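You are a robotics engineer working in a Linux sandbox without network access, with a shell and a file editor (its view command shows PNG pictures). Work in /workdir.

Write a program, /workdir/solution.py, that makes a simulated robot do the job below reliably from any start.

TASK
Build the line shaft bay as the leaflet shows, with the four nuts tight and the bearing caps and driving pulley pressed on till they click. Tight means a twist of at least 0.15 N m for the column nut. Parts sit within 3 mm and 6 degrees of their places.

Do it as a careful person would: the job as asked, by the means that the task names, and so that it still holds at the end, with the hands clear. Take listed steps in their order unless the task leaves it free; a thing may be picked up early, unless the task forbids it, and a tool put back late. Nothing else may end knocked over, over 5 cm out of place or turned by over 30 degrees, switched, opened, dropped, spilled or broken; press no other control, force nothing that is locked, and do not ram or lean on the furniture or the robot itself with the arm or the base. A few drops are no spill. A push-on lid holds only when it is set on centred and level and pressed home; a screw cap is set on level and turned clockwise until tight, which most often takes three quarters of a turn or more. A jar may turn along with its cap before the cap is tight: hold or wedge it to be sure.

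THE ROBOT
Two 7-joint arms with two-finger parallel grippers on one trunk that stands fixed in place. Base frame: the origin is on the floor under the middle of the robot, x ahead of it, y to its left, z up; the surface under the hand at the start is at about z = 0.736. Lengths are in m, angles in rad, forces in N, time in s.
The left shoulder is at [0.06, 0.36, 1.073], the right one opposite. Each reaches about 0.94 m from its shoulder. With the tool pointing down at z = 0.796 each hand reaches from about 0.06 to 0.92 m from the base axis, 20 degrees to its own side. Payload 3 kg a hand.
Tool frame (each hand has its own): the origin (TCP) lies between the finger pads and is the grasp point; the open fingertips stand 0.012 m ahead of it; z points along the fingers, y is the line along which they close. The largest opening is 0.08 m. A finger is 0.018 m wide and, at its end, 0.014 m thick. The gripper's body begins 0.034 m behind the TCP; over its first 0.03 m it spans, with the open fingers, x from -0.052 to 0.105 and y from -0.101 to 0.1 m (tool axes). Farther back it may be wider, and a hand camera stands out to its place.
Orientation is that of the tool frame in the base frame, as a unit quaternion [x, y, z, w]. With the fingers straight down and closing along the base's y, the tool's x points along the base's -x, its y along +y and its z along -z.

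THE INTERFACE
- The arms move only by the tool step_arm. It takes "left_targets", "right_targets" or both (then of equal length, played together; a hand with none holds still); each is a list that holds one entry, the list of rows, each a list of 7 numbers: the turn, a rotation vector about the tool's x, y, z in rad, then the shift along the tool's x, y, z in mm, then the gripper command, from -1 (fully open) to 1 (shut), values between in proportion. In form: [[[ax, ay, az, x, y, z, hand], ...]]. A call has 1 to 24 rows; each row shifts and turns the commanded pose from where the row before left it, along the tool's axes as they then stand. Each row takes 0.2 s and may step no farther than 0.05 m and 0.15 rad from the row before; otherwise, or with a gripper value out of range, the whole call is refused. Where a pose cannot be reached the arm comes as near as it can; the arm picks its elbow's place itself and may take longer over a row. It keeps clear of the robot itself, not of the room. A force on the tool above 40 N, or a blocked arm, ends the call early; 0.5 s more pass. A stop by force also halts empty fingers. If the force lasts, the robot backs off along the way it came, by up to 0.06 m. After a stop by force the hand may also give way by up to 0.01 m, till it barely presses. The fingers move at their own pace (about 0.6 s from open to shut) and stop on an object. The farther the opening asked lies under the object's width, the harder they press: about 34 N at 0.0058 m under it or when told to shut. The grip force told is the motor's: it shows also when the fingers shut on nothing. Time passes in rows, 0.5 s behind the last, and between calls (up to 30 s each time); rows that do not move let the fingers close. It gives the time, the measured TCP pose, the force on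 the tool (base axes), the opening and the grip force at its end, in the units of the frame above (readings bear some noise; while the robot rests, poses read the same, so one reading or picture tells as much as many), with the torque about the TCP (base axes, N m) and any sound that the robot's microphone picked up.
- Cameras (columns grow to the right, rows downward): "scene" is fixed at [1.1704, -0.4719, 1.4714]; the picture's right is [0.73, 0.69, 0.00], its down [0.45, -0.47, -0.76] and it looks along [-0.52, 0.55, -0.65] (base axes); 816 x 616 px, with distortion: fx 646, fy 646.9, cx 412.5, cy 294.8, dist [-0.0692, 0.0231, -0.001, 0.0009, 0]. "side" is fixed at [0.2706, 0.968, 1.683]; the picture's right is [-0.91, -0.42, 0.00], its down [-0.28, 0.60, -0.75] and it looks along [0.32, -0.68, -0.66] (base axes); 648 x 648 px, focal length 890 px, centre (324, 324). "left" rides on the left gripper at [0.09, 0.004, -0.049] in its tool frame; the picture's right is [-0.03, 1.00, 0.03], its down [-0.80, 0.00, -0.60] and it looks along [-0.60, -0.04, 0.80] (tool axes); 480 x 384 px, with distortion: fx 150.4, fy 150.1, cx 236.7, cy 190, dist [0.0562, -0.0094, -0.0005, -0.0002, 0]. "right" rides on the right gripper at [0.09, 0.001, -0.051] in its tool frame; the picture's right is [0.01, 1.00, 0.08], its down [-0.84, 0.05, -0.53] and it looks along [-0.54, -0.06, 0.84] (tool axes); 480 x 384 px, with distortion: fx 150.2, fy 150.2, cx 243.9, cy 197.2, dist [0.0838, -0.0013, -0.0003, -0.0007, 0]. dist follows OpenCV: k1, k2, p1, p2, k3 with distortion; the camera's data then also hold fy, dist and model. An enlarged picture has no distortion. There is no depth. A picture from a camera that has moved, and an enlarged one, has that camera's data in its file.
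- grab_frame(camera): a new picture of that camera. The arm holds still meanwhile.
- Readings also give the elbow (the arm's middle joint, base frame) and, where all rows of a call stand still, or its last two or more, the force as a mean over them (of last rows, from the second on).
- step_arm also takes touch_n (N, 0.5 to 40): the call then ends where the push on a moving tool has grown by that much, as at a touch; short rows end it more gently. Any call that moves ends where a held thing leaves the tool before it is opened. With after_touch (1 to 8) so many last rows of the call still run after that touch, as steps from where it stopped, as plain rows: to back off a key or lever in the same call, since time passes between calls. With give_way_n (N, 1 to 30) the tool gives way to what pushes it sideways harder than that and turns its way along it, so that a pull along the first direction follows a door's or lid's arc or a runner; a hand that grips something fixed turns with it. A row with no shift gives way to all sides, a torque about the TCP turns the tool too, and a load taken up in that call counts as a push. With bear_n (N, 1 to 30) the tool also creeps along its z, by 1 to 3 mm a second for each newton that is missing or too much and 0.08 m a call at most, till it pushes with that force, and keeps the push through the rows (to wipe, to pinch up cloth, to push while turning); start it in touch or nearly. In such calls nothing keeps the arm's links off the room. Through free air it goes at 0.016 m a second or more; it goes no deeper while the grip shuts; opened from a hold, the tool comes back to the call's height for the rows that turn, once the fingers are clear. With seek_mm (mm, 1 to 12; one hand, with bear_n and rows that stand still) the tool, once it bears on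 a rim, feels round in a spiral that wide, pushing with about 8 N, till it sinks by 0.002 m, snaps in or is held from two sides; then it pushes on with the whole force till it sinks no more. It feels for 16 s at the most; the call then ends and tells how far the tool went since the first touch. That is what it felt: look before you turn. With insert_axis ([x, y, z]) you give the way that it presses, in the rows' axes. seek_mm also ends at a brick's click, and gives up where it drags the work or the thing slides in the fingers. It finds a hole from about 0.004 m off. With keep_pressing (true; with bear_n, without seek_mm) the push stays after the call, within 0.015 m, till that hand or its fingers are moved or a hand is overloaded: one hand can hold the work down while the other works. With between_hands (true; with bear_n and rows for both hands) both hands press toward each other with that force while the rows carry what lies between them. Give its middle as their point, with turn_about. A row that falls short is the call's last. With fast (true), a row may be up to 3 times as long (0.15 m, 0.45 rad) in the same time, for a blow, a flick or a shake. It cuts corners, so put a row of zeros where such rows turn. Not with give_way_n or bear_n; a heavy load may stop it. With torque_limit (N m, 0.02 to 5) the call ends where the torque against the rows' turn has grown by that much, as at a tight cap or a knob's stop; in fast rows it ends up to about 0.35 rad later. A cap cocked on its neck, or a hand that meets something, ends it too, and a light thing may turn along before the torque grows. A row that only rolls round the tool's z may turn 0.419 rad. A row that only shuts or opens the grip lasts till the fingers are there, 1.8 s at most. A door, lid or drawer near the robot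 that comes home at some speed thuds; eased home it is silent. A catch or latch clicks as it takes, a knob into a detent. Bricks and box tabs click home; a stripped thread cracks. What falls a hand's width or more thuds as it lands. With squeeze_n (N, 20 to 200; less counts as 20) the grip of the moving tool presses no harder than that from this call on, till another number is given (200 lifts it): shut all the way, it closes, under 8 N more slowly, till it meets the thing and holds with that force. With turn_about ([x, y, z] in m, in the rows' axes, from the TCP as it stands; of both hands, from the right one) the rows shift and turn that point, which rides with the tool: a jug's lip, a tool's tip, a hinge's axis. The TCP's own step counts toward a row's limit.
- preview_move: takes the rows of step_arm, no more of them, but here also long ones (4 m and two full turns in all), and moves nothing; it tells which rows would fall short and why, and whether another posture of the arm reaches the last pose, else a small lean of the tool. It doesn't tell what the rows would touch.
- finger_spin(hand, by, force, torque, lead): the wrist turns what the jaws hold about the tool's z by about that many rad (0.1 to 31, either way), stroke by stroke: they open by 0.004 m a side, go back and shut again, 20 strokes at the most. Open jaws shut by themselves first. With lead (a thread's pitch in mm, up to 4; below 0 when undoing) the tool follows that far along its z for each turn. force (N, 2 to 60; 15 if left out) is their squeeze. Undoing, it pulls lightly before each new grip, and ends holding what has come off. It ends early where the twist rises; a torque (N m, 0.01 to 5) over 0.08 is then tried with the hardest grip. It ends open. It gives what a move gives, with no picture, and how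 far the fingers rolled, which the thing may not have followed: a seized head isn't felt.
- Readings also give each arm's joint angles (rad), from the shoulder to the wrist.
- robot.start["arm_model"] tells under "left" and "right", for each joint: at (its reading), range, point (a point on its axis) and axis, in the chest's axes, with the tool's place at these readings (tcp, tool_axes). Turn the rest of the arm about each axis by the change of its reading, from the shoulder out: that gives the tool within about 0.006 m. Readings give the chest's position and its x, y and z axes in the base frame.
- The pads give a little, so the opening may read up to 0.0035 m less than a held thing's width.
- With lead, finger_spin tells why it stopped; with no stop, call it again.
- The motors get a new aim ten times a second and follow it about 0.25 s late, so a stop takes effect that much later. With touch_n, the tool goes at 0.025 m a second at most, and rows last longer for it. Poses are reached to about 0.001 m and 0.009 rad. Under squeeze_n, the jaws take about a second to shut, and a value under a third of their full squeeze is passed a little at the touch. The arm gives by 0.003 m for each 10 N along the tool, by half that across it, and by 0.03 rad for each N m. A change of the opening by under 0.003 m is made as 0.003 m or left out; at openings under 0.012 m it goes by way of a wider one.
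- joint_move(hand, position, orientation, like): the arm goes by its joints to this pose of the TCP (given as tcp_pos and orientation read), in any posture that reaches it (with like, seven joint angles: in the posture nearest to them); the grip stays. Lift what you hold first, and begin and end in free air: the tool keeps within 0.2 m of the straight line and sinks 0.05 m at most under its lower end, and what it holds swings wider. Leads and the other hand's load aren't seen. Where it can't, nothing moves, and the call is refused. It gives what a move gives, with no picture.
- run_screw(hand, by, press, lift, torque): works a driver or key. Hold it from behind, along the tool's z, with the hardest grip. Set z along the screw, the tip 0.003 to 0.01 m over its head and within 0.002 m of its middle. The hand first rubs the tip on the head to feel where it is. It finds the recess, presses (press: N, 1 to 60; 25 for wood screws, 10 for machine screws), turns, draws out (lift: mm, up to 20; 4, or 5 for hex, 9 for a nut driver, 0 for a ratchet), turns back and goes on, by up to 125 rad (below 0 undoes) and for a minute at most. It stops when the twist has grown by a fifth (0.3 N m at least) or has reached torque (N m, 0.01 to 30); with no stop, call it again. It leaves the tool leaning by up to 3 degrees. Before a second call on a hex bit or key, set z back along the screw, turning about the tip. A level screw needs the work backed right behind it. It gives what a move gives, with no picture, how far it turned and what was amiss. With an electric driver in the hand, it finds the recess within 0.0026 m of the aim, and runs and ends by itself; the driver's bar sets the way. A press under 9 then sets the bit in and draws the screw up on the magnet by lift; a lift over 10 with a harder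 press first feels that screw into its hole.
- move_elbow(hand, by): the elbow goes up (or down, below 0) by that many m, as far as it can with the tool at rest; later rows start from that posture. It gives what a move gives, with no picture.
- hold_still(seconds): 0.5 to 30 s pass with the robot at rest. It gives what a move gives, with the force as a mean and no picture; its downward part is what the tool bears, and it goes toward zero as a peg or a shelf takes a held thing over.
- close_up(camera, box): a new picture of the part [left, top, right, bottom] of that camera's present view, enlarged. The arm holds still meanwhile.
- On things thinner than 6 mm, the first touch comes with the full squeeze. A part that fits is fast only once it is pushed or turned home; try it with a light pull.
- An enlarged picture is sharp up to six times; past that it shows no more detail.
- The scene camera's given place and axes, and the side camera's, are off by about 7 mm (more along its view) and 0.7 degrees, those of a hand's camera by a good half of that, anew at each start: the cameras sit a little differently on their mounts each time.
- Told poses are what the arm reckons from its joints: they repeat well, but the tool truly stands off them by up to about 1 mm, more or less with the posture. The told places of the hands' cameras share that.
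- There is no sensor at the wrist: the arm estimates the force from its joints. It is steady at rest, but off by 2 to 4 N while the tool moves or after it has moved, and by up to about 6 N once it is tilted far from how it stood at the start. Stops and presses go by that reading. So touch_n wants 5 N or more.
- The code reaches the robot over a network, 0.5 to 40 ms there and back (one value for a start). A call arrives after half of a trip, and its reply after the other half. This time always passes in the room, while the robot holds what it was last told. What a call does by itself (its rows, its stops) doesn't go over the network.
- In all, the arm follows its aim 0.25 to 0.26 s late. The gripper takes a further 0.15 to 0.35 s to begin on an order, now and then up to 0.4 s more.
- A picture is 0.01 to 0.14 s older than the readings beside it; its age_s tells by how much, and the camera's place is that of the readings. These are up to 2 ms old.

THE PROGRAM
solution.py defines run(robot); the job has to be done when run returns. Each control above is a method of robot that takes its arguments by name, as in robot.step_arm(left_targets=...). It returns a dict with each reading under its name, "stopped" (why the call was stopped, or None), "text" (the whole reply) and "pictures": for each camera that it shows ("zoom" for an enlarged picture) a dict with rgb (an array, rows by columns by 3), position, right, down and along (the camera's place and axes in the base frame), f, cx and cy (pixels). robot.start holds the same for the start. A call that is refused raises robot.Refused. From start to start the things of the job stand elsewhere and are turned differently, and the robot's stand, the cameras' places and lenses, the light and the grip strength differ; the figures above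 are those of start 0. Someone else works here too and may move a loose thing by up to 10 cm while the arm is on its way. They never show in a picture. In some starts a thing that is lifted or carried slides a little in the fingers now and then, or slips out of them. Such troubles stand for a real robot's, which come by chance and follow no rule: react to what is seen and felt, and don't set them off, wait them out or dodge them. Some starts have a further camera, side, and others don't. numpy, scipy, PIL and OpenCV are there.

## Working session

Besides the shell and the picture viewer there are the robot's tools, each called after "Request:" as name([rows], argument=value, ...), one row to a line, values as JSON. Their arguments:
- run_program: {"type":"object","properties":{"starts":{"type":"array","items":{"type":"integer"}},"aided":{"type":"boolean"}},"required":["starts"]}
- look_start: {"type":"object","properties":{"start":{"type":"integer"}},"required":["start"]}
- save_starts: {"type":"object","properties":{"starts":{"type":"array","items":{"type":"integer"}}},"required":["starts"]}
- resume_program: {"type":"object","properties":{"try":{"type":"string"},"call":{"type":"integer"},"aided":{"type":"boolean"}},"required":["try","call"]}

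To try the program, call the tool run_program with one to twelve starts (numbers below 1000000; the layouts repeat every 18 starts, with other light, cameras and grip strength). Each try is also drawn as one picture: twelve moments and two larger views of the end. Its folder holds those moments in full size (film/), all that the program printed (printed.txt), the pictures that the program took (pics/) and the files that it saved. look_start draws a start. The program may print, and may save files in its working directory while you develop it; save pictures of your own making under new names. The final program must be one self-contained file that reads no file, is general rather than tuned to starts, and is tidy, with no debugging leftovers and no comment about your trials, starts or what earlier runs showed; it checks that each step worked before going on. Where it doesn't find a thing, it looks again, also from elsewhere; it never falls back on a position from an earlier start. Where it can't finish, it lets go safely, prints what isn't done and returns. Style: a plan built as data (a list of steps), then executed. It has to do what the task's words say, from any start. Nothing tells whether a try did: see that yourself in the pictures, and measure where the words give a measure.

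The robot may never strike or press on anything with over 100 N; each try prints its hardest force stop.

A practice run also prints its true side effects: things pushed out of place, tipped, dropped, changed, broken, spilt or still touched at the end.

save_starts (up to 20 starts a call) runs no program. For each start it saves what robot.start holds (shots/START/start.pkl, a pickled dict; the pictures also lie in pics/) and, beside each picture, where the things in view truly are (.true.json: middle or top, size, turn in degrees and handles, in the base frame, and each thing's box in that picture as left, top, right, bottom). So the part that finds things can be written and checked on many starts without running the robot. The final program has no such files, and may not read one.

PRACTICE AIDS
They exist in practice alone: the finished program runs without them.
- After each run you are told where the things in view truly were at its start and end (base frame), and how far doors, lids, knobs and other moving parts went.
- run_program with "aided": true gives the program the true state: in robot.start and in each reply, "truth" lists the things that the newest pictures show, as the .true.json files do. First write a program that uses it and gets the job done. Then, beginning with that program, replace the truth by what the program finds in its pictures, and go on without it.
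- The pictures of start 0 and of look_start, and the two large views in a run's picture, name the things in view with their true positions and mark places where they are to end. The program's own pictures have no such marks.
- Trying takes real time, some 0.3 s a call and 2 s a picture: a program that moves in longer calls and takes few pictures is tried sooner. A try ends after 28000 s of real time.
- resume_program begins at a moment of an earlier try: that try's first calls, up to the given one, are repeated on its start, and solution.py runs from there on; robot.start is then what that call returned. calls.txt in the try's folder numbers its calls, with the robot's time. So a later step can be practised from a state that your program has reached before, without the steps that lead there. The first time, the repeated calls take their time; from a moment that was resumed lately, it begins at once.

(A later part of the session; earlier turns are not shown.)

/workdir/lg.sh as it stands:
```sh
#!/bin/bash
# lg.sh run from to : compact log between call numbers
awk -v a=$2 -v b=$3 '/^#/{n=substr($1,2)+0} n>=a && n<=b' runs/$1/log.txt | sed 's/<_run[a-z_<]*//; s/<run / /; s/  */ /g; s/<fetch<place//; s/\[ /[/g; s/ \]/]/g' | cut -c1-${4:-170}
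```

View /workdir/v/a.png

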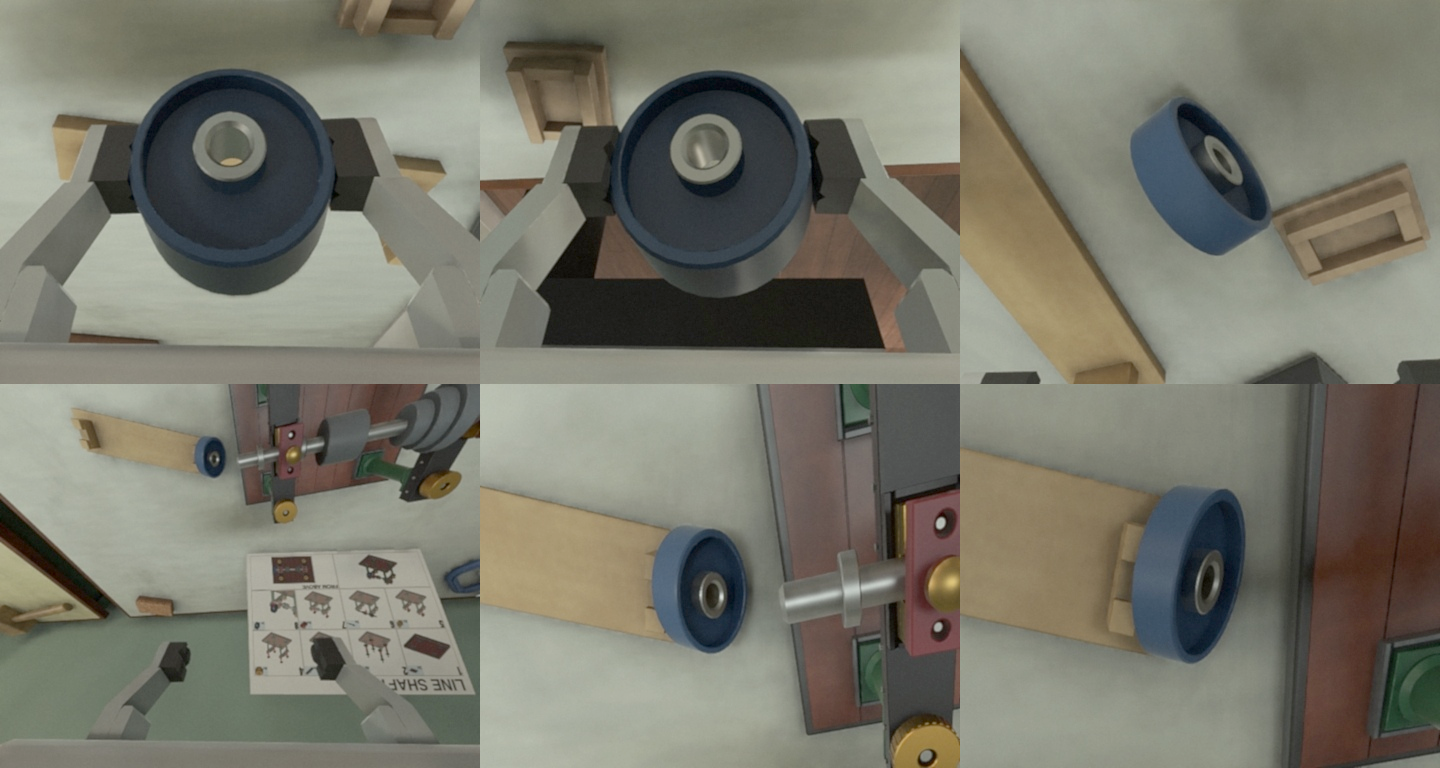

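```bash
cd /workdir && sed -n 1,300p src/50_bench.py
```

```text
# ---------------------------------------------------------------- the parts and the bench they lie on

@dataclass
class Grip:
    """The tool's pose in a part's frame."""
    pose: np.ndarray
    width: float        # of the part between the pads
    span: float         # of what the open fingers have to pass
    cost: float
    aslant: np.ndarray = None   # of a makeshift grip: the pose before the part has squared up between the pads

    @property
    def makeshift(self):
        return self.aslant is not None

    @property
    def entry(self):
        return self.aslant if self.makeshift else self.pose


def grip_pose(tips, yaw, lean, x=0.0):
    """The tool with the lowest edge of its fingertips at a height."""
    return hand_pose((x, 0, tips + 12 * np.cos(np.radians(lean)) + 9 * np.sin(np.radians(abs(lean)))), yaw, lean)


def grips(width, tips, yaws, leans, rolls=(0,), x=0.0, back=0.0, span=0.0, cost=0.0):
    return [Grip(turn(x=roll) @ grip_pose(tips, yaw, lean, x) @ shift(z=-back), width, span or width,
                 cost + max(0, -lean) / 2) for yaw, lean, roll in itertools.product(yaws, leans, rolls)]


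def lowest(shape, pose):
    return apply(pose, np.vstack(shape.solids))[:, 2].min()


def resting(shape, axes):
    """The pose of a shape that is turned so and touches the table, with its middle over the origin."""
    pose = frame(axes[:3, :3], 0) @ shift(*-shape.middle)
    return shift(z=-lowest(shape, pose)) @ pose


@dataclass(eq=False)
class Lie:
    """A part's pose as it rests on the table, and the grips that take it from there."""
    pose: np.ndarray
    grips: list
    turns: tuple = (0,)             # the turns about the vertical at which these grips fit
    tilts: tuple = ()               # the turns about x and y that it may have when it is propped on something
    holder: Shape = None            # what it lies in
    tipped: np.ndarray = None       # if it has fallen over: the pose from which it settles on a better face

    def postures(self, shape, ledge):
        """The poses that a part may have on the table, and on a ledge of this height."""
        propped = [shift(z=lowest(shape, self.pose)) @ resting(shape, turn(*tilt) @ self.pose) for tilt in self.tilts]
        return [self.pose] + propped + [shift(z=ledge) @ pose for pose in propped or [self.pose] if ledge]


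def fallen(shape, axes, tip, holds, **more):
    """The lie of a part that has to be tipped about y by an angle, if any; the holds are grips in the table's frame."""
    pose = resting(shape, axes)
    holds = [Grip(inverse(pose) @ grip.pose, grip.width, grip.span, grip.cost) for grip in holds]
    return Lie(pose, [grip for grip in holds if gap_to(gripper_boxes(0)[4:], grip.pose, shape.cloud).min() > 5],
               tipped=resting(shape, turn(y=tip) @ axes) if tip else None, **more)


def gap_to(boxes, pose, cloud):
    """For each box in the frame of pose, how far the nearest point of the cloud is from it."""
    local = apply(inverse(pose), cloud)
    local = local[((local > boxes[:, 0::2].min(0) - 30) & (local < boxes[:, 1::2].max(0) + 30)).all(1)][:, None]
    outside = np.maximum(np.maximum(boxes[:, 0::2] - local, local - boxes[:, 1::2]), 0)
    return np.sqrt((outside ** 2).sum(2).min(0, initial=900))


def room_round(shape, pose, cloud):
    return gap_to(np.c_[shape.low, shape.high].reshape(1, 6), pose, cloud)[0]


@dataclass(eq=False)
class Kind:
    name: str
    count: int
    shape: Shape
    period: float                   # the turn about the vertical after which it looks the same; 0 if it is round
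    colours: tuple                  # the last one covers it most fully
    lies: list                      # the usual one comes first
    depth: float                    # how far it goes into its seat
    on: tuple                       # the shapes that it sits on
    joints: tuple = ((0, 0, 5),)    # where it meets them
    tint: float = 0.0               # the share of it that has to show its colour, if other things have such edges
    push: float = 12.0              # the force, in N, that seats it
    rolls: tuple = ()               # if its axis is level: the turns about it in which it may be seated

    @property
    def axis(self):
        return ALONG if self.rolls else UP

    @property
    def symmetries(self):
        return [turn(x=roll) for roll in self.rolls] or [turn(z=yaw) for yaw in np.arange(0, 360, self.period or 15)]


AROUND, SQUARE, LENGTHWISE, CROSSWISE = range(0, 360, 15), (0, 90, 180, 270), (0, 180), (90, 270)
NOTCH = 7.5     # the turn from one pose of a stroke to the next
LEANS, SLANTS, ROLLS = (0, 10, -10, 20, -20, 30, -30), (0, 20, -20, -38, -48), range(-50, 51, 10)
ON_SIDE, ON_END = turn(y=-90), turn(y=-90) @ turn(z=90)

COLUMN_LIES = [
    Lie(shift(), grips(24, 91.5, SQUARE, LEANS + (-40,))
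        + grips(6, 104, AROUND, LEANS + (40, -40, 50, -50, -60), back=6, cost=30)),
    fallen(COLUMN, turn(y=-91.4), 91.4,
           grips(16, 2, LENGTHWISE, SLANTS, x=-6, span=26) + grips(24, 2, LENGTHWISE, SLANTS, x=-36, cost=10)
           + grips(16, 7, LENGTHWISE, SLANTS, (0, 15, -15), x=22, span=26, cost=5)
           + grips(28, 2, LENGTHWISE, SLANTS, x=60, cost=20), tilts=[(0, tilt) for tilt in (-15, -5, 5, 15)])]
NUT_LIES = [
    Lie(shift(), grips(24, 2.5, AROUND, LEANS + (-40,))),
    fallen(NUT, ON_SIDE, 68, grips(24, 4, LENGTHWISE, SLANTS, x=-4) + grips(16, 4, CROSSWISE, SLANTS)),
    fallen(NUT, turn(y=180), 70, grips(24, 2, LENGTHWISE, SLANTS, x=-3), turns=AROUND)]
BEARING_LIES = [
    Lie(shift(), grips(32, 10.5, LENGTHWISE, LEANS) + grips(16, 10.5, CROSSWISE, LEANS, cost=15)),
    fallen(BEARING, ON_SIDE, 68, grips(32, 2, LENGTHWISE, SLANTS)),
    fallen(BEARING, ON_END, 68, grips(16, 12, LENGTHWISE, SLANTS))]
CAP_LIES = [
    Lie(shift(), grips(33, 2, LENGTHWISE, LEANS) + grips(16, 4.5, CROSSWISE, LEANS, cost=25)),
    fallen(CAP, ON_SIDE, 66, grips(33, 2, LENGTHWISE, SLANTS) + grips(24, 2, CROSSWISE, SLANTS[:3], cost=15)),
    fallen(CAP, ON_END, 68, grips(16, 12, LENGTHWISE, SLANTS))]
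GIRDER_LIES = [
    Lie(shift(), grips(24, 2.5, CROSSWISE, LEANS), tilts=[(9, 0)]),
    fallen(GIRDER, ON_SIDE, 70, grips(39, 2, (180,), SLANTS[-1:], x=-21) + grips(23, 2.5, CROSSWISE, LEANS),
           tilts=[(-9, 0), (9, 0)]),
    fallen(GIRDER, turn(z=90) @ turn(y=180), 112,
           grips(24, 4, (180,), (-38,), x=-64) + grips(24, 8, LENGTHWISE, LEANS), turns=LENGTHWISE)]
SHAFT_GRIPS = grips(10, -10, LENGTHWISE, LEANS[:3], LEANS, x=-11)
SHAFT_LIES = [
    Lie(shift(z=32.5), SHAFT_GRIPS, tilts=[(0, -3), (0, 3)], holder=CRADLE),
    Lie(resting(SHAFT, turn(y=3.4)), SHAFT_GRIPS, tilts=[(0, -8), (0, 5)])]
PULLEY_GRIPS = grips(52, -7, (180,), LEANS, LEANS[:3])
PULLEY_LIES = [
    Lie(shift(z=30), PULLEY_GRIPS, LENGTHWISE, holder=RACK), Lie(shift(z=26), PULLEY_GRIPS, LENGTHWISE),
    fallen(PULLEY, ON_SIDE, 0, grips(52, 2, (180,), (0, -10, -38, -48, -60, -75), x=-2), turns=AROUND,
           tilts=[(0, tilt) for tilt in (15, 30, 45, 60)])]

KINDS = {kind.name: kind for kind in (
    Kind("column", 4, COLUMN, 90, ("green",), COLUMN_LIES, depth=10.5, on=(DECK,)),
    Kind("girder", 2, GIRDER, 180, ("black", "grey"), GIRDER_LIES, depth=30, on=(COLUMN,),
         joints=((0, -STUD_Y, 10), (0, STUD_Y, 10)), tint=0.6),
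    Kind("nut", 4, NUT, 0, ("warm",), NUT_LIES, depth=7, on=(COLUMN, GIRDER), joints=((0, 0, 0),)),
    Kind("bearing", 2, BEARING, 180, ("warm",), BEARING_LIES, depth=7, on=(GIRDER,), push=20),
    Kind("shaft", 1, SHAFT, 360, ("any",), SHAFT_LIES, depth=20, on=(BEARING,), rolls=ROLLS,
         joints=((-FRAME_X - SHAFT_X, 0, 0), (FRAME_X - SHAFT_X, 0, 0))),
    Kind("cap", 2, CAP, 180, ("warm",), CAP_LIES, depth=6.5, on=(BEARING,)),
    Kind("pulley", 1, PULLEY, 180, ("blue",), PULLEY_LIES, depth=18, on=(SHAFT,), joints=((0, 0, 0),), rolls=ROLLS))}

# A colour, the heights over the table at which its parts show it, and how long their patches can be.
PATCHES = (("green", (10, 50, 90), 8, 70), ("blue", (38,), 16, 90), ("black", (10,), 110, 200),
           ("grey", (10,), 125, 180), ("any", (16,), 150, 280), ("warm", (10,), 12, 70))
FALLEN_PATCHES = (("green", (16,), 60, 170), ("blue", (12,), 30, 90), ("black", (25,), 25, 130))


@dataclass(eq=False)
class Thing:
    shape: Shape
    pose: np.ndarray
    kind: Kind = None
    lie: Lie = None
    seat: np.ndarray = None     # its place in the floor's frame, once it sits there
    met: float = 1.0            # how well its shape fitted when it was found

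    @property
    def cloud(self):
        return apply(self.pose, self.shape.cloud)

    @property
    def middle(self):
        return apply(self.pose, self.shape.middle)

    @property
    def fallen(self):
        return self.lie.tipped is not None

    @property
    def stand(self):
        """The lie in which it is set down on the bare table."""
        return self.kind.lies[1] if self.lie.holder else self.lie

    @property
    def propped(self):
        return tilt_of(self.pose @ inverse(self.lie.pose)) > 0.5

    @property
    def period(self):
        return 360 if self.fallen or self.propped else self.kind.period

    def turnings(self, within, step):
        """Its pose, turned about the vertical by angles between which its corners move by step."""
        radius = np.linalg.norm((self.surround(0) - self.middle)[:, :2], axis=1).max()
        within = min(within, self.period / 2)
        count = int(within / np.degrees(step / radius) + 0.7)
        return [spun(self.pose, yaw, self.middle) for yaw in np.linspace(-within, within, 2 * count + 1)]

    def doubt(self, across, height, yaw):
        """How far its pose may be off."""
        return across, across, height + 8 * self.propped, 6 * self.propped, 6 * self.propped, yaw if self.period else 0

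    def overlaps(self, other):
        return any(room_round(a.shape, a.pose, [b.middle]) < 4 for a, b in ((self, other), (other, self)))

    def surround(self, margin):
        """The corners of a box round it."""
        return apply(self.pose, box(*np.c_[self.shape.low - margin, self.shape.high + margin].ravel()))


@dataclass
class Transfer:
    """One way to bring a part from where it is to a goal."""
    cost: float
    part: Thing
    arm: Arm
    grip: Grip
    start: np.ndarray
    goal: np.ndarray
    opening: float = OPEN


class Bench:
    """What is known of the table and of the things on it, and what the hands can do among them."""

    def __init__(self, arms):
        self.arms, self.table = arms, 740.0
        self.parts, self.fixtures = [], []
        self.floor = np.eye(4)
        self.top = np.zeros(CELLS.shape[:2], bool)      # the cells that are known to be on the table

    @property
    def surface(self):
        """The cells that are well inside the table's edge."""
        return largest(grown(self.top | covered([self.cloud()]), -8))

    def things(self, *without):
        """All that stands on the table."""
        held = [arm.held for arm in self.arms]
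        things = [Thing(FLOOR, self.floor), Thing(DECK, self.floor, seat=np.eye(4))] + self.fixtures + self.parts
        return [thing for thing in things if thing not in without and thing not in held]

    def cloud(self, *without):
        return np.vstack([thing.cloud for thing in self.things(*without)])

    def missing(self):
        return [kind for kind in KINDS.values() if sum(part.kind is kind for part in self.parts) < kind.count]

    def loose(self, kind):
        return [part for part in self.parts if part.kind is kind and part.seat is None]

    def seated(self, kind, seat):
        """The part that sits at this seat, or None."""
        return next((part for part in self.parts
                     if part.kind is kind and part.seat is not None and distance(part.seat, seat) < 20), None)

    @property
    def shaft(self):
        return self.seated(KINDS["shaft"], SHAFT_SEAT)

    def settle(self, part, pose, met):
        """Give a part the pose that was fitted to it; one that sinks into the table is raised, and trusted less."""
        sunk = max(0, self.table - lowest(part.shape, pose))
        part.pose, part.met = shift(z=sunk) @ pose, met - 0.015 * sunk

    def place_floor(self, floor):
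        self.floor = floor
        for part in self.parts:
            if part.seat is not None:
                part.pose = floor @ part.seat

    def hand_clear(self, arm, pose, opening, cloud, fingers=1.0, body=7.0):
        """Whether the hand and the wrist at this pose keep their distance from the table and the cloud."""
        boxes, room, wrist = gripper_boxes(opening), np.repeat((fingers, body), 4), arm.wrist_axis(pose)
        bottoms = pose[2, 3] + np.minimum(boxes[:, 0::2] * pose[2, :3], boxes[:, 1::2] * pose[2, :3]).sum(1)
        underside = wrist[:, 2].min() - WRIST_RADIUS - body
        return (all(bottoms - self.table >= room) and all(gap_to(boxes, pose, cloud) >= room) and underside > self.table
                and (cdist(wrist, cloud[cloud[:, 2] > underside]) > WRIST_RADIUS + body).all())

    def way_in(self, arm, pose, opening, cloud):
        """Whether the open hand can come down to this pose."""
        poses = [lifted(pose, up) for up in (0, 15, 35)]
        poses += [shift(z=up) @ poses[-1] for up in (25, 65, 115)]
        return all(self.hand_clear(arm, pose, opening, cloud) for pose in poses)

    def opening_for(self, arm, pose, span, cloud):
        """How wide the fingers may stand round a span, with nothing else in their way as they shut; or None."""
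        opening = None
        for play, room in ((7, 7), (14, 19), (22, 29)):
            if not self.way_in(arm, pose, span + room, cloud):
                break
            opening = span + play
        return opening

    def passes(self, arm, pose, cloud):
        """Whether the hand at this pose has room to spare for what it holds, or else for opening."""
        if not self.hand_clear(arm, pose, arm.gap, cloud, 12, 15):
            return False
        if arm.held:
            return room_round(arm.held.shape, pose @ arm.grasp, cloud) >= 12
```

```bash
cd /workdir && sed -n 300,540p src/50_bench.py
```

```text
            return room_round(arm.held.shape, pose @ arm.grasp, cloud) >= 12
        return self.hand_clear(arm, pose, OPEN, cloud, 12, 15)

    def askance(self, arm, pose, point):
        """Poses that swing about the vertical through a point, from a second angle of view to the given pose."""
        def free(pose):
            return arm.reaches(pose, -15) and self.passes(arm, arm.drawn_in(pose), cloud)

        cloud = self.cloud()
        swings = [[pose, *itertools.takewhile(free, (spun(pose, side * yaw, point) for yaw in (15, 30, 45, 60)))]
                  for side in SIDES]
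        best = max(swings, key=lambda swing: len(swing) - self.strain(arm, swing[-1]) / 30)
        return [arm.drawn_in(pose) for pose in best[::-1]]

    @staticmethod
    def strain(arm, pose):
        """How awkward a pose is for an arm."""
        return np.maximum(0, 30 - arm.slack(pose)) + 0.04 * abs(arm.roll(pose) + 20) + tilt_of(pose @ DOWN) / 2

    def transfers(self, part, start, lie, goals, arms):
        """The ways to take the part, as it lies at start, to one of the goals, if there are any; the best come first."""
        ways, starts = [], [start @ inverse(lie.pose) @ turn(z=yaw) @ lie.pose for yaw in lie.turns]
        for arm, grip, pose in itertools.product(arms, lie.grips, starts):
            first = pose @ grip.entry
            if arm.reaches(first):
                ends = np.reshape(first @ inverse(grip.pose) if goals is None else goals, (-1, 4, 4))
                last = ends @ grip.pose
                costs = grip.cost + self.strain(arm, first) + self.strain(arm, last) + distance(first, last) / 20
                ways += [Transfer(costs[k], part, arm, grip, pose, ends[k]) for k in np.flatnonzero(arm.reaches(last))]
        cloud, openings = self.cloud(part), {}
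        for way in sorted(ways, key=lambda way: way.cost):
            arm, span, first = way.arm, way.grip.span, way.start @ way.grip.entry
            key = arm, first.tobytes()
            if key not in openings:
                openings[key] = self.opening_for(arm, first, span, cloud)
            way.opening = openings[key]
            if way.opening and self.way_in(arm, way.goal @ way.grip.pose, span + 7, cloud):
                yield way

    def transfer(self, part, start, lie, goals, arms):
        return next(self.transfers(part, start, lie, goals, arms), None)

    def spots(self, part, pose, yaws, count=4, apart=35):
        """Free places for a part in a pose, with room for the fingers; the nearest to both shoulders come first."""
        taken = covered(thing.cloud for thing in self.things(part))
        free = self.surface & ~grown(taken, 6)
        farther = np.max([np.linalg.norm(CELLS - arm.shoulder[:2], axis=2) for arm in self.arms], axis=0)
        costs = np.where(grown(taken, 34) | grown(~self.top, apart - 15), np.inf, farther + 20 * grown(taken, 44))
        spots = []
        for yaw in yaws:
            footprint = covered([apply(level(*CELLS[30, 30], 0, yaw) @ pose, part.shape.corners)])[:61, :61]
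            left = np.where(cv2.erode(free.astype(np.uint8), footprint.astype(np.uint8)), costs, np.inf)
            for _ in range(count):
                point = CELLS.reshape(-1, 2)[left.argmin()]
                spots.append((left.min(), level(*point, self.table, yaw) @ pose))
                left[np.hypot(*(CELLS - point).T).T < apart] = np.inf
        return [spot for cost, spot in sorted(spots, key=lambda entry: entry[0]) if cost < np.inf]

    def near_spots(self, part):
        return self.spots(part, part.stand.pose, np.arange(0, part.kind.period or 1, 15))

    def all_spots(self, part, pose):
        return self.spots(part, pose, range(0, 360, 30), 40, 60)

    def move_to(self, part, spot):
        """The best way to stand the part on a spot, or None."""
        return self.transfer(part, part.pose, part.lie, [spot @ same for same in part.kind.symmetries], self.arms)

    def right(self, part):
        """A transfer that tips a fallen part up, or else lays it where a hand can do that; or None."""
        lie = part.lie
        tips, moves = (self.transfers(part, part.pose, lie, self.all_spots(part, pose), self.arms)
                       for pose in (lie.tipped, lie.pose))
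        moves = (way for way in moves
                 if self.transfer(part, way.goal, lie, way.goal @ inverse(lie.pose) @ lie.tipped, self.arms))
        return next(itertools.chain(tips, moves), None)

    def half_turn(self, pulley, arm):
        """A transfer that stands the pulley on the table, and the poses in which the hand goes round it there."""
        lie, cloud = Lie(PULLEY_LIES[1].pose, PULLEY_GRIPS), self.cloud(pulley)
        for way in self.transfers(pulley, pulley.pose, lie, self.all_spots(pulley, lie.pose), [arm]):
            for side in SIDES:
                poses = [way.goal @ grip_pose(-7, 180 + side * yaw, 0) for yaw in range(0, 181, 20)]
                poses.append(way.goal @ turn(z=180) @ way.grip.pose)
                if all(arm.reaches(pose) and self.hand_clear(arm, pose, OPEN, cloud, 5, 12) for pose in poses):
                    if self.way_in(arm, poses[-1], OPEN, cloud):
                        return way, poses
        raise Trouble("there is no room to turn the pulley round")

    def stages(self, part):
        """The spots on which a part may be set down on its way, the best first."""
        if self.can_take(part, part.pose):
            yield from self.near_spots(part)
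            yield from self.all_spots(part, part.stand.pose)

    def choose(self, kind, seat, arms):
        """The best next transfer towards filling a seat, or None, and whether it ends there and not on the way."""
        goals = [self.floor @ seat @ symmetry for symmetry in kind.symmetries]
        parts = [part for part in self.loose(kind) if distance(part.pose, goals[0]) < 30] or self.loose(kind)
        for part in parts:
            way = part.fallen and self.right(part)
            if way:
                return way, False
        upright = [part for part in parts if not part.fallen]
        ways = [self.transfer(part, part.pose, part.lie, goals, arms) for part in upright]
        choices = [(way.cost, way, True) for way in ways if way]
        for part in upright:
            for tried, spot in enumerate(self.stages(part)):
                if any(part.lie.holder or cost < 50 + 10 * tried for cost, _, _ in choices):
                    break
                second = self.transfer(part, spot, part.stand, goals, arms)
                first = second and self.move_to(part, spot)
                if first:
                    choices.append((30 + first.cost + second.cost, first, False))
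        if choices:
            return min(choices, key=lambda choice: choice[0])[1:]
        return next(itertools.chain(*map(self.rescues, parts), *map(self.makeshifts, parts)), None), False

    def can_take(self, part, pose):
        return self.transfer(part, pose, part.lie, None, self.arms) is not None

    def without(self, parts, *fixtures):
        """The bench as it would be with some parts gone and more fixtures on it."""
        bench = copy.copy(self)
        bench.parts, bench.fixtures = [part for part in self.parts if part not in parts], [*self.fixtures, *fixtures]
        return bench

    def built(self):
        """The bench as it will be once the frames stand."""
        return self.without([part for part in self.parts if part.shape in (COLUMN, GIRDER)], Thing(BUILT_BAY, self.floor))

    def precaution(self):
        """A transfer that helps a small part which the frames would shut in, or None."""
        built = self.built()
        return next((way for part in built.parts if not built.can_take(part, part.pose) for way in self.rescues(part)), None)

    def rescues(self, stranded):
        """Transfers that bring a part, or else a neighbour that is in the hand's way, to a free spot."""
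        def frees(parts):
            return self.without(parts).can_take(stranded, stranded.pose)

        near = [part for part in self.parts
                if part.seat is None and not part.lie.holder and distance(part.pose, stranded.pose) < 150]
        near.sort(key=lambda part: -distance(part.pose, stranded.pose))
        for part in list(near):
            others = [other for other in near if other is not part]
            near = others if frees(others) else near
        for part in (near or [stranded]) if frees(near) else ():
            for spot in self.near_spots(part) if self.can_take(part, part.pose) else ():
                way = self.move_to(part, spot)
                if way and distance(spot, stranded.pose) > 80 and self.built().can_take(part, spot):
                    yield way

    def pinches(self, part):
        """Makeshift grips, anywhere along a part and aslant to it."""
        def centred(pose):
            local = apply(inverse(pose), own)
            between = local[(abs(local[:, 0]) < 12) & (local[:, 2] < 14), 1]
            if len(between) > 5 and np.ptp(between) < OPEN - 22:
                pose = pose @ shift(y=(between.min() + between.max()) / 2)
                if gap_to(gripper_boxes(0)[4:], pose, own).min() > 5:
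                    yield inverse(part.pose) @ pose, np.ptp(between)

        own, size = part.cloud, part.shape.high - part.shape.low
        length, along = max(0, size.max() / 2 - 8) * (size.max() > 60), part.pose[:3, size.argmax()]
        heading = bearing_of((part.pose @ inverse(part.lie.pose))[:3, 0])
        for offset, yaw, lean, aside in itertools.product(np.linspace(-length, length, 1 + int(length / 10)), SQUARE,
                                                          LEANS + (-40, -50), (0, 6, -6)):
            x, y, z = part.middle + offset * along
            tips = max(z - 5, self.table + 2)
            square = level(x, y, 0, heading + yaw) @ grip_pose(tips, 0, lean, aside)
            for (pose, width), slant, roll in itertools.product(centred(square), range(-56, 57, 14), range(-30, 31, 15)):
                rise = max(0, self.table + 2 + abs(roll) / 2 - tips)
                cost = abs(offset) / 5 + abs(slant) + 3 * abs(aside) + 2 * abs(roll)
                for entry, span in centred(shift(z=rise) @ spun(square, slant, square[:3, 3]) @ turn(x=roll)):
                    yield Grip(pose, width, max(width, span), cost, entry)

    def makeshifts(self, part):
        """Transfers that bring a part which cannot be gripped properly to where it can."""
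        spots = [spot for spot in self.spots(part, part.stand.pose, range(0, 360, 30), 8, 60) if self.can_take(part, spot)]
        for way in self.transfers(part, part.pose, Lie(part.pose, list(self.pinches(part))), None, self.arms):
            yield from self.transfers(part, part.pose, Lie(part.pose, [way.grip]), spots, [way.arm])

    def best_pose(self, poses, opening, arms, touched):
        """Which of the arms and which of the poses are best for touching a thing."""
        cloud = self.cloud(touched)
        choices = [(self.strain(arm, pose), arm, pose) for arm in arms for pose in poses if arm.reaches(pose)]
        for _, arm, pose in sorted(choices, key=lambda choice: choice[0]):
            if self.way_in(arm, pose, opening, cloud):
                return arm, pose
        raise Trouble(f"no hand can get at the {touched.kind.name}")

    def stroke(self, nut, seat, opening):
        """The arm and the poses, round the nut's seat, of the longest clockwise stroke that a hand can make."""
        cloud, strokes = self.cloud(nut), []
        for arm, lean in itertools.product(self.arms, (0, 10, -20, -30, -40)):
            rolls = np.arange(-196, 108, NOTCH)[::-arm.sign]
            poses = [grip_pose(6, arm.outward(seat[:3, 3]) + arm.sign * roll, lean) for roll in rolls]
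            for free, run in itertools.groupby(poses, lambda pose: arm.reaches(seat @ pose, 9)
                                               and self.hand_clear(arm, seat @ pose, opening, cloud)):
                run = list(run)
                if free and len(run) > 5:
                    slack = min(arm.slack(seat @ pose) for pose in run)
                    strokes.append((NOTCH * len(run) / (3 if lean else 1) - abs(lean) / 3 + min(slack, 100) / 10, arm, run))
        if not strokes:
            raise Trouble("no hand can get round the nut")
        return max(strokes, key=lambda stroke: stroke[0])[1:]

    def detour(self, arm, start, goal):
        """The poses of a level way that carries a part round the bay floor rather than over it."""
        def cost(poses):
            points = np.array(poses)[:, :3, 3]
            over = (abs(apply(inverse(self.floor), points)[:, :2]) < FLOOR.high[:2] + 25).all(1)
            return np.linalg.norm(np.diff(points, axis=0), axis=1) @ (1 + 5 * (over | ~arm.reaches(np.array(poses), 0)))[1:]

        (x, y, z), (side, front) = apply(inverse(self.floor), goal[:3, 3]), FLOOR.high[:2] + 50
        ring = apply(self.floor, [(-side, y, z), (-side, -front, z), (x, -front, z), (side, -front, z), (side, y, z)])
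        vias = [()] + [ring[a:b][::order] for a, b in itertools.combinations(range(6), 2) for order in SIDES]
        return min((arm.sweep(start, goal, via) for via in vias), key=cost)

    def route(self, arm, goal):
        """The legs of the lowest way up, across and down that passes everything with room to spare."""
        cloud, start = self.cloud(), arm.pose
        least = max(start[2, 3], goal[2, 3], 0 if arm.held else self.table + 170)
        for height in least + np.arange(0, 300, 15):
            ends = [shift(z=height - pose[2, 3]) @ pose for pose in (start, goal)]
            across = self.detour(arm, *ends) if arm.held else arm.sweep(*ends)
            if all(self.passes(arm, pose, cloud) for pose in across):
                return [across[:1], across[1:], [arm.drawn_in(goal)]]
        raise Trouble("no free way for the hand")
```

```bash
cd /workdir && cat src/60_survey.py
```

```text
# ---------------------------------------------------------------- getting about and finding things

# Where the left hand looks from, as x, y and lean; the right one mirrors that.
STANDS = ((640, 130, -20), (640, 430, -20), (820, 280, 5), (560, 280, -20), (800, 40, 10), (540, 60, -20), (560, 540, -20),
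          (800, 500, 5), (720, 280, -20), (840, 170, 10), (680, 0, -20), (840, 390, 10))
SURE, LIKELY = 0.55, 0.4    # shares of a shape's edges that have to be met: to find it, and to confirm it
SIGHT = 340.0               # how far from under a camera things are looked for


class Surveyor:
    """Moves the hands through free air and finds out where things are."""

    def __init__(self, robot):
        self.rig = Rig(robot)
        self.arms = self.rig.arms
        self.bench = Bench(self.arms)
        self.last_seen, self.floor_moved, self.visits = None, False, Counter()

    def rest(self, arm):
        """Bring an arm out of the way and into its usual posture."""
        home = hand_pose((620, arm.sign * 560, self.bench.table + 310), 0)
        if distance(arm.pose, home) > 15:
            self.go(arm, home)
        if arm.contorted and not arm.held:
            arm.straighten()

    def travel(self, arm, goal):
        """Bring a hand to a pose in free air, with the other one out of the way unless it is busy."""
        other = self.arms[arm is self.arms[0]]
        if not other.busy:
            self.rest(other)
        if arm.contorted and not arm.held:
            self.rest(arm)
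        self.go(arm, goal)

    def go(self, arm, goal):
        for leg in self.bench.route(arm, goal):
            if len(leg) > 1 or distance(arm.pose, leg[0]) > 1.5 or angle_between(arm.pose, leg[0]) > 1:
                arm.glide(*leg)
                arm.expect(leg[-1], 35)

    def stands(self, near=None):
        """Bring the hands, one after the other, to places from which they look over the table.

        Near the pose of a lost thing, those come first that look that way and have served least for it so far.
        """
        def drawback(stand):
            return distance(poses[stand] @ shift(z=260), shift(z=150) @ near) + 80 * self.visits[stand]

        poses = {(arm, x, y, height): hand_pose((x, arm.sign * y, self.bench.table + height), 0, lean)
                 for height in (300, 240) for x, y, lean in STANDS for arm in self.arms}
        for stand in poses if near is None else sorted(poses, key=drawback):
            arm = stand[0]
            self.visits[stand] += near is not None
            self.travel(arm, poses[stand])
            if not arm.held and arm.opening != OPEN:
                arm.move(opening=OPEN)
            yield arm

    def hiders(self, thing):
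        """The shapes near a thing that may stand in front of it."""
        return [(other.shape, other.pose) for other in self.bench.things(thing)
                if other.kind and distance(other.pose, thing.pose) < 200]

    def survey(self):
        pad_views = [self.calibrate(arm) for arm in self.arms]
        self.find_floor(8)
        for arm, views in zip(self.arms, pad_views):
            self.measure_floor(arm, views)
        self.find_leaflet()
        self.find_parts()

    def calibrate(self, arm):
        """Find the camera's place on the hand from pictures of the finger pads, which are returned."""
        for x, y in itertools.product((640, 740, 560), (330, 630, 480)):
            self.travel(arm, hand_pose((x, arm.sign * y, self.bench.table + 240), 0, -25))
            views = []
            for opening in (OPEN, 24):
                arm.move(opening=opening)
                views += [arm.look(apply(arm.pose, slab(36, 26, -14, 18, y=side * (opening / 2 + 5)))) for side in SIDES]
            arm.move(opening=OPEN)
            if calibrate_on_pads(arm, views) > 0.7:
                arm.white = table_white(arm.look(), self.bench.table)
                return views
        raise Trouble(f"the {arm.side} camera does not show the finger pads")

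    def find_floor(self, doubt):
        """Find the bay floor; the table's height may be off by doubt."""
        bench = self.bench
        for arm in self.stands():
            view = arm.look()
            for point in patches(chart(view, colour_masks(view)["warm"], [bench.table + DECK_Z]), 190, 330):
                guess = level(*point, bench.table, -90)
                close = arm.look(apply(guess, slab(380, 330, 0, 30)))
                poses = [shift(z=z) @ guess @ turn(z=yaw) for yaw in range(-50, 51, 2) for z in {-doubt, 0, doubt}]
                finds = search(DECK, poses, [close], 24, 3)
                floor, met = max((fit(DECK, pose, [close], (4, 4, doubt, 0, 0, 2), reaches=WIDE) for pose in finds),
                                 key=lambda found: found[1])
                if met > LIKELY:
                    bench.place_floor(floor)
                    self.floor_moved = False
                    return
        raise Trouble("the bay floor is not to be seen")

    def measure_floor(self, arm, pad_views):
        """Look at the floor from three sides, for its exact place and for that of the camera."""
        bench, views = self.bench, []
        for yaw in (-70, 0, 70):
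            point = bench.floor[:3, 3] + (-40, 0, 220)
            self.travel(arm, hand_pose(point, 0.6 * arm.outward(point) + yaw))
            views.append(arm.look(apply(bench.floor, FLOOR.corners)))
        floor, met = calibrate(arm, pad_views, views, bench.floor, (8, 6) + WIDE)
        if met < LIKELY:
            raise Trouble("the bay floor could not be measured")
        bench.floor, bench.table = floor, floor[2, 3]

    def find_leaflet(self):
        """The leaflet stands behind the floor, where the hands have to keep clear of it."""
        bench = self.bench
        poses = [bench.floor @ level(-30, 220, 0, yaw) for yaw in range(-44, 45, 2)]
        for aside in (120, 30, 220):
            views = []
            for arm in self.arms[::-1]:
                self.travel(arm, hand_pose((640, bench.floor[1, 3] + arm.sign * aside, bench.table + 300), 0, 10))
                views.append(arm.look())
            pose, met = max((fit(LEAFLET, find, views, (10, 10, 0, 0, 0, 3), reaches=(8, 6) + FINE)
                             for find in search(LEAFLET, poses, views, 190, 4)), key=lambda found: found[1])
            if met > 0.45:
                bench.fixtures.append(Thing(LEAFLET, pose))
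                return

    def find_parts(self):
        """Look from stand after stand till all parts are known."""
        for arm in self.stands(self.last_seen) if self.bench.missing() else ():
            self.scan(arm)
            if not self.bench.missing():
                self.bench.top |= covered([self.bench.cloud()])
                return
        if self.bench.missing():
            raise Trouble(f"a {self.bench.missing()[0].name} is not to be seen")

    def scan(self, arm):
        """Look over the table, and then over the bay floor if a part that was lost is still missing."""
        view, bench = arm.look(), self.bench
        near = np.linalg.norm(CELLS - view.pose[:2, 3], axis=2) < SIGHT
        bench.top |= chart(view, ~colour_masks(view)["any"], [bench.table]) & near
        self.examine(view, covered([CELLS[bench.surface]]), bench.things(), 0)
        if self.last_seen is not None:
            region = grown(covered([apply(bench.floor, FLOOR.corners)]), 70)
            self.examine(view, region, bench.fixtures + bench.parts, DECK_Z)

    def examine(self, view, region, known, ledge):
        """Look closely at each patch of colour in a region, which has a ledge so high, that no known thing accounts for."""
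        masks, unknown, missing = colour_masks(view), ~silhouettes(view, known), set(self.bench.missing())
        table, lost = self.bench.table, self.last_seen is not None
        for colour, heights, shortest, longest in PATCHES + (FALLEN_PATCHES if lost else ()):
            kinds, heights = [kind for kind in KINDS.values() if colour in kind.colours], np.add(heights, table + ledge / 2)
            postures = [(kind, lie, shift(z=table) @ pose) for kind in kinds for lie in kind.lies
                        for pose in lie.postures(kind.shape, ledge) if lost or pose is kind.lies[0].pose]
            cells = chart(view, masks[colour], heights) & chart(view, unknown, heights[:1])
            for point in patches(cells & region, shortest, longest):
                if np.linalg.norm(point - view.pose[:2, 3]) < SIGHT and set(kinds) & missing:
                    self.identify(view.arm, [Thing(kind.shape, shift(*point) @ pose, kind, lie) for kind, lie, pose in postures])

    def identify(self, arm, guesses):
        """Find out which of the guessed parts fits best. One that does not lie as usual gets a second look from beside."""
        def likelihood(guess):
            hovers = 4 < lowest(guess.shape, guess.pose) - self.bench.table < 10
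            return guess.met - 0.03 * guess.propped - 0.07 * hovers

        lost, foot = self.last_seen is not None, shift(*guesses[0].middle[:2], self.bench.table)
        corners = apply(inverse(foot), np.vstack([part.surround(0) for part in guesses]))
        radius = np.linalg.norm(corners[:, :2], axis=1).max()
        span, step = 10 + radius / (3 if lost else 6), 1.2 + radius / 80
        view = arm.look(apply(foot, rod(2 * (radius + span), 0, corners[:, 2].max())))
        for part in guesses:
            self.bench.settle(part, *best_fit(part.shape, part.turnings(180, 2 * step), [view], span, part.doubt(3, 0.5, 5),
                                              self.hiders(part), step))
        part = max(guesses, key=likelihood)
        if part.met < SURE or not view.inside(view.pixels(part.cloud), -10).all():
            return
        if colour_masks(view)[part.kind.colours[-1]][silhouettes(view, [part])].mean() < part.kind.tint:
            return
        if part.propped or part.fallen:
            stand = arm.pose
            arm.glide(arm.drawn_in(shift(y=np.copysign(90, part.middle[1] - stand[1, 3])) @ stand))
            views = [view, arm.look(part.surround(15))]
            arm.glide(stand)
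            for part in guesses:
                self.bench.settle(part, *fit(part.shape, part.pose, views, part.doubt(6, 0.5, 5), self.hiders(part), WIDE))
            part = max(guesses, key=likelihood)
        self.enter(part, lost)

    def enter(self, part, lost):
        """Add a part to the bench if it fits well, and better than what was thought to lie there."""
        bench = self.bench
        rivals = [thing for thing in bench.things() if thing.shape not in (part.lie.holder, DECK) and thing.overlaps(part)
                  and not (lost and thing.kind and thing.kind.colours != part.kind.colours)]
        if part.kind not in bench.missing() + [rival.kind for rival in rivals]:
            rivals.append(min((other for other in bench.parts if other.kind is part.kind), key=lambda other: other.met))
        if part.met > max([SURE] + [rival.met + 0.05 for rival in rivals]):
            bench.parts = [other for other in bench.parts if other not in rivals] + [part]
            if part.lie.holder and part.lie.holder not in [fixture.shape for fixture in bench.fixtures]:
                bench.fixtures.append(Thing(part.lie.holder, part.pose))
```

```bash
cd /workdir && ./lg.sh 052_start133 970 1056 170 | grep -v "^ fit.*identify" | grep -v "hold r" | cut -c1-165
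```

```text
#970 t1413 step r reach<take<turn_round p[689.2 -363.7 976.4] F[1.7 0.4 -0.3] M-0.14 g74.1/0 
 fit409 @972 sight<reach<take PULLEY met 0.67 len 222 x [-0.48 0.43 -0.32 0. 0. -0.17]
 fit410 @972 sight<reach<take PULLEY met 0.67 len 222 x [0.49 -0.56 -0.3 0. 0. -3.09]
 fit411 @972 sight<reach<take PULLEY met 0.68 len 222 x [-0.48 0.43 -0.31 0. 0. 2.74]
#973 t1417 step r reach<take<turn_round p[690.1 -365.6 931.] F[2.2 1.4 0.9] M-0.10 g74.1/0 
 fit412 @975 sight<reach<take PULLEY met 0.62 len 443 x [-0.53 0.23 0.04 0. 0. 1.05]
#976 t1419 step r arrive<reach<take p[690.1 -365.4 896.] F[3.2 0.9 2.3] M0.06 g74.1/0 
#977 t1421 step r grasp<turn_round<press_on p[690. -365.4 896.1] F[3.3 1. 2.4] M0.06 g50.6/37 
#978 t1422 step r grasp<turn_round<press_on p[679.7 -387.9 896.] F[1. 0.8 0.5] M-0.05 g50.6/36 
 fit413 @980 best_of<sight_held<grasp PULLEY met 0.78 len 201 x [-0.47 -0.32 0.32 0.02 0.17 0.04]
 fit414 @980 best_of<sight_held<grasp PULLEY met 0.63 len 204 x [-1.14 -0.11 -0.74 0.01 -0.39 0.07]
 fit415 @980 best_of<sight_held<grasp PULLEY met 0.21 len 206 x [-0.25 -0.13 -0.29 0.02 -0.13 -0.01]
 fit416 @980 best_of<sight_held<grasp PULLEY met 0.15 len 208 x [-0.13 0.02 -0.04 -0. 0. 0.01]
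#981 t1424 step r go<travel<lower p[679.2 -388.2 940.8] F[1.6 1.7 -0.9] M-0.02 g13.1/0 J[-0.3 0.4 0.2 1.9 -0.1 0.8 -1.1] | heard: thud | stopped in row 2 (right hand
!! driving pulley: the pulley slipped out of the fingers
#982 t1427 step r let_go<recover p[679.3 -388.2 980.4] F[2.4 -1.1 -0.3] M-0.12 g21.1/0 
#983 t1428 step r go<travel<stands p[678.7 -387.7 1034.1] F[0.7 0.7 0.] M-0.08 g21.1/0 J[-0.3 0.2 0.2 1.8 -0.1 1. -1.2]
#984 t1431 step r go<travel<stands p[719.5 -280.2 1035.] F[2.4 -0.8 0.9] M-0.11 g21.1/0 J[0. 0.7 0.1 1.2 -0. 1.7 0.2]
#985 t1432 step r stands<find_parts<recover p[719.8 -280.4 1034.1] F[0.6 -0.7 0.3] M-0.10 g80.0/0 
 ID [664. -432.] pul0:0.28 pul1:0.30 pul2:0.68 pul2:0.48 pul2:0.56 pul2:0.53 pul2:0.49 => ADDED
 ID [661. -460.] pul0:0.36 pul1:0.32 pul2:0.74 pul2:0.53 pul2:0.49 pul2:0.46 pul2:0.46 => 
 TAKE pulley 2 right w52 cost24 [663. -441. 748.] yaw32 tilt0 roll-39 bend[28. 0.] slack186 -> [598. -12. 748.] yaw5 tilt0 roll28 bend[32. 0.] slack154
#990 t1449 step r go<travel<reach p[662.3 -440.6 1034.2] F[1.8 1. 0.2] M-0.07 g80.0/0 J[-0.4 0.2 0.2 1.9 -0.1 1. -1.7]
#991 t1453 step r go<travel<reach p[659.7 -439.6 828.] F[2.6 -0.7 0.6] M-0.03 g80.0/0 J[-0.3 0.5 0.2 2. -0.2 0.6 -1.6]
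#992 t1454 step r reach<take<take p[660.1 -440.6 827.9] F[2.4 0.6 1.3] M-0.04 g66.0/0 
 fit441 @994 sight<reach<take PULLEY met 0.78 len 220 x [-0.48 0.46 -0.39 0. 0. -0.06]
 fit442 @994 sight<reach<take PULLEY met 0.79 len 220 x [-0.48 0.46 -0.39 0. 0. -0.12]
#995 t1458 step r reach<take<take p[664.1 -441.3 783.2] F[1.5 -0.6 2.6] M-0.11 g66.0/0 
 fit443 @997 sight<reach<take PULLEY met 0.76 len 439 x [0.09 0.01 -0.02 0. 0. 0.3]
#998 t1461 step r arrive<reach<take p[664.4 -442.2 753.2] F[-2.8 2.7 11.8] M-0.18 g65.7/0 
!! driving pulley: the right arm fell short of its aim
#999 t1464 step r let_go<recover p[663.2 -441.7 786.9] F[1.5 1. -0.2] M-0.21 g74.0/0 
 TAKE pulley 2 right w52 cost24 [664. -442. 748.] yaw30 tilt0 roll-37 bend[28. 0.] slack185 -> [598. -12. 748.] yaw5 tilt0 roll28 bend[32. 0.] slack154
#1000 t1466 step r go<travel<reach p[663.9 -442. 904.4] F[1.6 0.9 -0.7] M-0.08 g74.0/0 J[-0.1 0.4 -0. 2. 0. 0.8 -0.7]
#1001 t1469 step r go<travel<reach p[662.6 -441.3 903.5] F[1.2 1.2 0.4] M-0.15 g74.0/0 J[-0.3 0.4 0.2 2. -0.1 0.8 -1.6]
#1002 t1470 step r go<travel<reach p[662.2 -441.4 827.] F[2.2 0.1 2.1] M-0.05 g74.0/0 J[-0.3 0.5 0.1 2. -0.1 0.6 -1.6]
#1003 t1472 step r reach<take<take p[662.2 -441.5 826.8] F[2.1 0.1 1.9] M-0.07 g66.0/0 
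 fit444 @1005 sight<reach<take PULLEY met 0.79 len 220 x [-0.08 0.09 -0.2 0. 0. -0.01]
 fit445 @1005 sight<reach<take PULLEY met 0.81 len 220 x [-0.08 0.12 -0.22 0. 0. 0.13]
#1006 t1476 step r reach<take<take p[664. -441.7 782.7] F[1.5 0.8 0.2] M0.01 g66.0/0 
 fit446 @1008 sight<reach<take PULLEY met 0.79 len 439 x [0.09 -0.13 0.23 0. 0. 0.13]
#1009 t1479 step r arrive<reach<take p[665.2 -442. 753.4] F[-1.5 2. 12.] M-0.20 g65.7/0 
!! driving pulley: the right arm fell short of its aim
#1010 t1482 step r let_go<recover p[663.6 -441.7 787.5] F[0.8 0.4 -0.6] M-0.22 g74.0/0 
 TAKE pulley 2 right w52 cost25 [664. -442. 748.] yaw42 tilt0 roll-50 bend[28. 0.] slack185 -> [598. -12. 748.] yaw5 tilt0 roll28 bend[32. 0.] slack154
#1011 t1484 step r go<travel<reach p[664. -441.8 904.4] F[2.4 1.3 0.4] M-0.12 g74.0/0 J[-0.1 0.4 -0.1 2. 0. 0.8 -0.6]
#1012 t1487 step r go<travel<reach p[661.4 -440.6 903.5] F[2.7 0.9 -0.5] M-0.03 g74.0/0 J[-0.3 0.4 0.2 2. -0.1 0.8 -1.9]
#1013 t1489 step r go<travel<reach p[661.5 -440.5 827.5] F[1.7 1.5 0.8] M-0.13 g74.0/0 J[-0.3 0.5 0.1 2. -0.1 0.6 -1.8]
#1014 t1490 step r reach<take<take p[661.6 -440.5 827.5] F[2.3 1.4 0.5] M-0.11 g74.0/0 
 fit447 @1016 sight<reach<take PULLEY met 0.80 len 220 x [-0.06 -0. -0.2 0. 0. 0.07]
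#1017 t1494 step r reach<take<take p[664.6 -442. 783.1] F[2.8 2.3 0.7] M-0.01 g74.0/0 
 fit448 @1019 sight<reach<take PULLEY met 0.80 len 441 x [0.02 0.07 -0.23 0. 0. 0.09]
#1020 t1497 step r arrive<reach<take p[664.4 -442.4 752.9] F[-1.8 2.1 12.6] M-0.20 g73.7/0 
!! driving pulley: the right arm fell short of its aim
#1021 t1500 step r let_go<recover p[662.9 -441.8 786.6] F[3.4 2.1 -2.1] M-0.14 g80.0/0 
 TAKE pulley 2 right w52 cost24 [664. -442. 747.] yaw31 tilt0 roll-38 bend[28. 0.] slack185 -> [598. -12. 748.] yaw5 tilt0 roll28 bend[32. 0.] slack154
#1022 t1502 step r go<travel<reach p[662.9 -441.8 904.5] F[3.3 -0.1 -0.9] M-0.03 g80.0/0 J[-0. 0.4 -0.1 2. 0.1 0.8 -0.7]
#1023 t1505 step r go<travel<reach p[662.8 -440.5 903.2] F[1.3 1.7 -0.7] M-0.09 g80.0/0 J[-0.2 0.4 0. 2. -0. 0.8 -1.7]
#1024 t1506 step r go<travel<reach p[662. -440.8 827.2] F[1.3 0.5 1.3] M-0.08 g80.0/0 J[-0.2 0.5 0. 2. -0. 0.6 -1.7]
#1025 t1507 step r reach<take<take p[662. -440.8 827.1] F[1.7 0.3 1.1] M-0.08 g66.0/0 
 fit449 @1027 sight<reach<take PULLEY met 0.79 len 220 x [-0.06 0.22 0.08 0. 0. -0.15]
 fit450 @1027 sight<reach<take PULLEY met 0.80 len 220 x [-0.06 0.26 0.04 0. 0. -0.23]
#1028 t1512 step r reach<take<take p[663.4 -441.7 783.] F[-1.1 1.1 -0.3] M-0.22 g66.0/0 
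 fit451 @1030 sight<reach<take PULLEY met 0.72 len 441 x [-0.79 -0.49 0.55 0. 0. -0.25]
#1031 t1514 step r arrive<reach<take p[664.1 -442.6 747.7] F[2.9 1.3 1.1] M0.03 g66.0/0 
#1032 t1515 step r arrive<reach<take p[663.8 -441.4 747.7] F[3.7 0.8 1.] M0.06 g66.0/0 
#1033 t1517 step r grasp<take<relay p[663.8 -441.5 747.7] F[3.9 0.6 1.1] M0.05 g51.1/37 
#1034 t1518 step r grasp<take<relay p[663.6 -442. 772.2] F[2. 1.4 -3.] M-0.11 g51.1/37 
 fit452 @1036 best_of<sight_held<grasp PULLEY met 0.73 len 208 x [-0.39 -0.33 -0.2 0.07 0.12 -0.03]
 fit453 @1036 best_of<sight_held<grasp PULLEY met 0.30 len 202 x [-0.48 -0.05 -0.57 0.07 -0.08 -0.]
 fit454 @1036 best_of<sight_held<grasp PULLEY met 0.17 len 204 x [-0.23 -0.08 -0.09 0.05 0.06 0.01]
 fit455 @1036 best_of<sight_held<grasp PULLEY met 0.21 len 208 x [0.09 -0.21 -0.02 0.03 -0.02 -0.01]
#1037 t1521 step r go<travel<lower p[663.5 -441.1 863.] F[2.4 -1. -1.4] M-0.07 g51.1/37 J[-0. 0.5 -0.1 2. 0.1 0.7 -0.9]
#1038 t1525 step r go<travel<lower p[598.7 -12.6 861.7] F[2.1 0.2 1.1] M-0.03 g2.9/0 J[0.6 0.6 -0.1 1.9 0.1 0.7 0.4] | heard: thud | stopped in row 15 (right hand): 
!! driving pulley: the pulley slipped out of the fingers
#1039 t1527 step r let_go<recover p[598.5 -12.8 901.5] F[2.5 0.5 0.7] M-0.10 g11.1/0 
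#1040 t1528 step r go<rest<travel p[598.4 -12.7 1044.9] F[2.5 2.1 -2.1] M-0.13 g11.1/0 J[0.6 0.3 -0.1 1.7 0. 1.1 0.5]
#1041 t1532 step r go<rest<travel p[620.1 -559.1 1044.] F[1.7 2.7 0.2] M-0.08 g11.1/0 J[0.1 0.2 -0.4 1.9 0.1 1.1 -0.4]
#1042 t1536 step l go<travel<stands p[674.4 1.5 1044.6] F[-0.6 -1.4 1.3] M0.21 g0.0/29 J[0.3 0.9 0.3 0.7 -0.1 1.8 0.6]
#1043 t1537 step l go<travel<stands p[677.4 2.1 1033.8] F[-0.2 -0.6 3.1] M0.01 g0.0/29 J[0.3 1. 0.3 0.7 -0.1 1.8 0.6]
#1044 t1538 step l stands<find_parts<recover p[677.7 2.5 1033.9] F[0. -0.8 2.4] M0.15 g80.0/0 
#1045 t1539 hold l look<scan<find_parts p[677.7 2.5 1033.9] F[0. -0.8 2.4] M0.16 g80.0/0 
#1048 t1544 step l identify<identify<examine p[641.5 -61.9 1033.7] F[-1.7 0. 1.5] M0.19 g80.0/0 
#1049 t1545 hold l look<identify<identify p[641.6 -61.7 1033.6] F[-1.1 0.4 1.2] M0.19 g80.0/0 
#1051 t1546 step l identify<identify<examine p[677.7 2.4 1033.9] F[0.1 -1.4 1.5] M0.05 g80.0/0 
 ID [578. -43.] pul0:0.41 pul1:0.40 pul2:0.50 pul2:0.70 pul2:0.58 pul2:0.57 pul2:0.44 => 0.28 0.29 0.44 0.73 0.53 0.50 0.24 ADDED
#1052 t1548 hold l look<identify<identify p[677.8 2.7 1033.8] F[0.2 -1. 1.7] M0.01 g80.0/0 
#1054 t1553 step l identify<identify<examine p[642.2 -61.4 1034.2] F[-0.4 -0.9 1.3] M0.07 g80.0/0 
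#1055 t1554 hold l look<identify<identify p[641.9 -61.5 1034.1] F[-0.4 -0.4 1.2] M0.11 g80.0/0 
```

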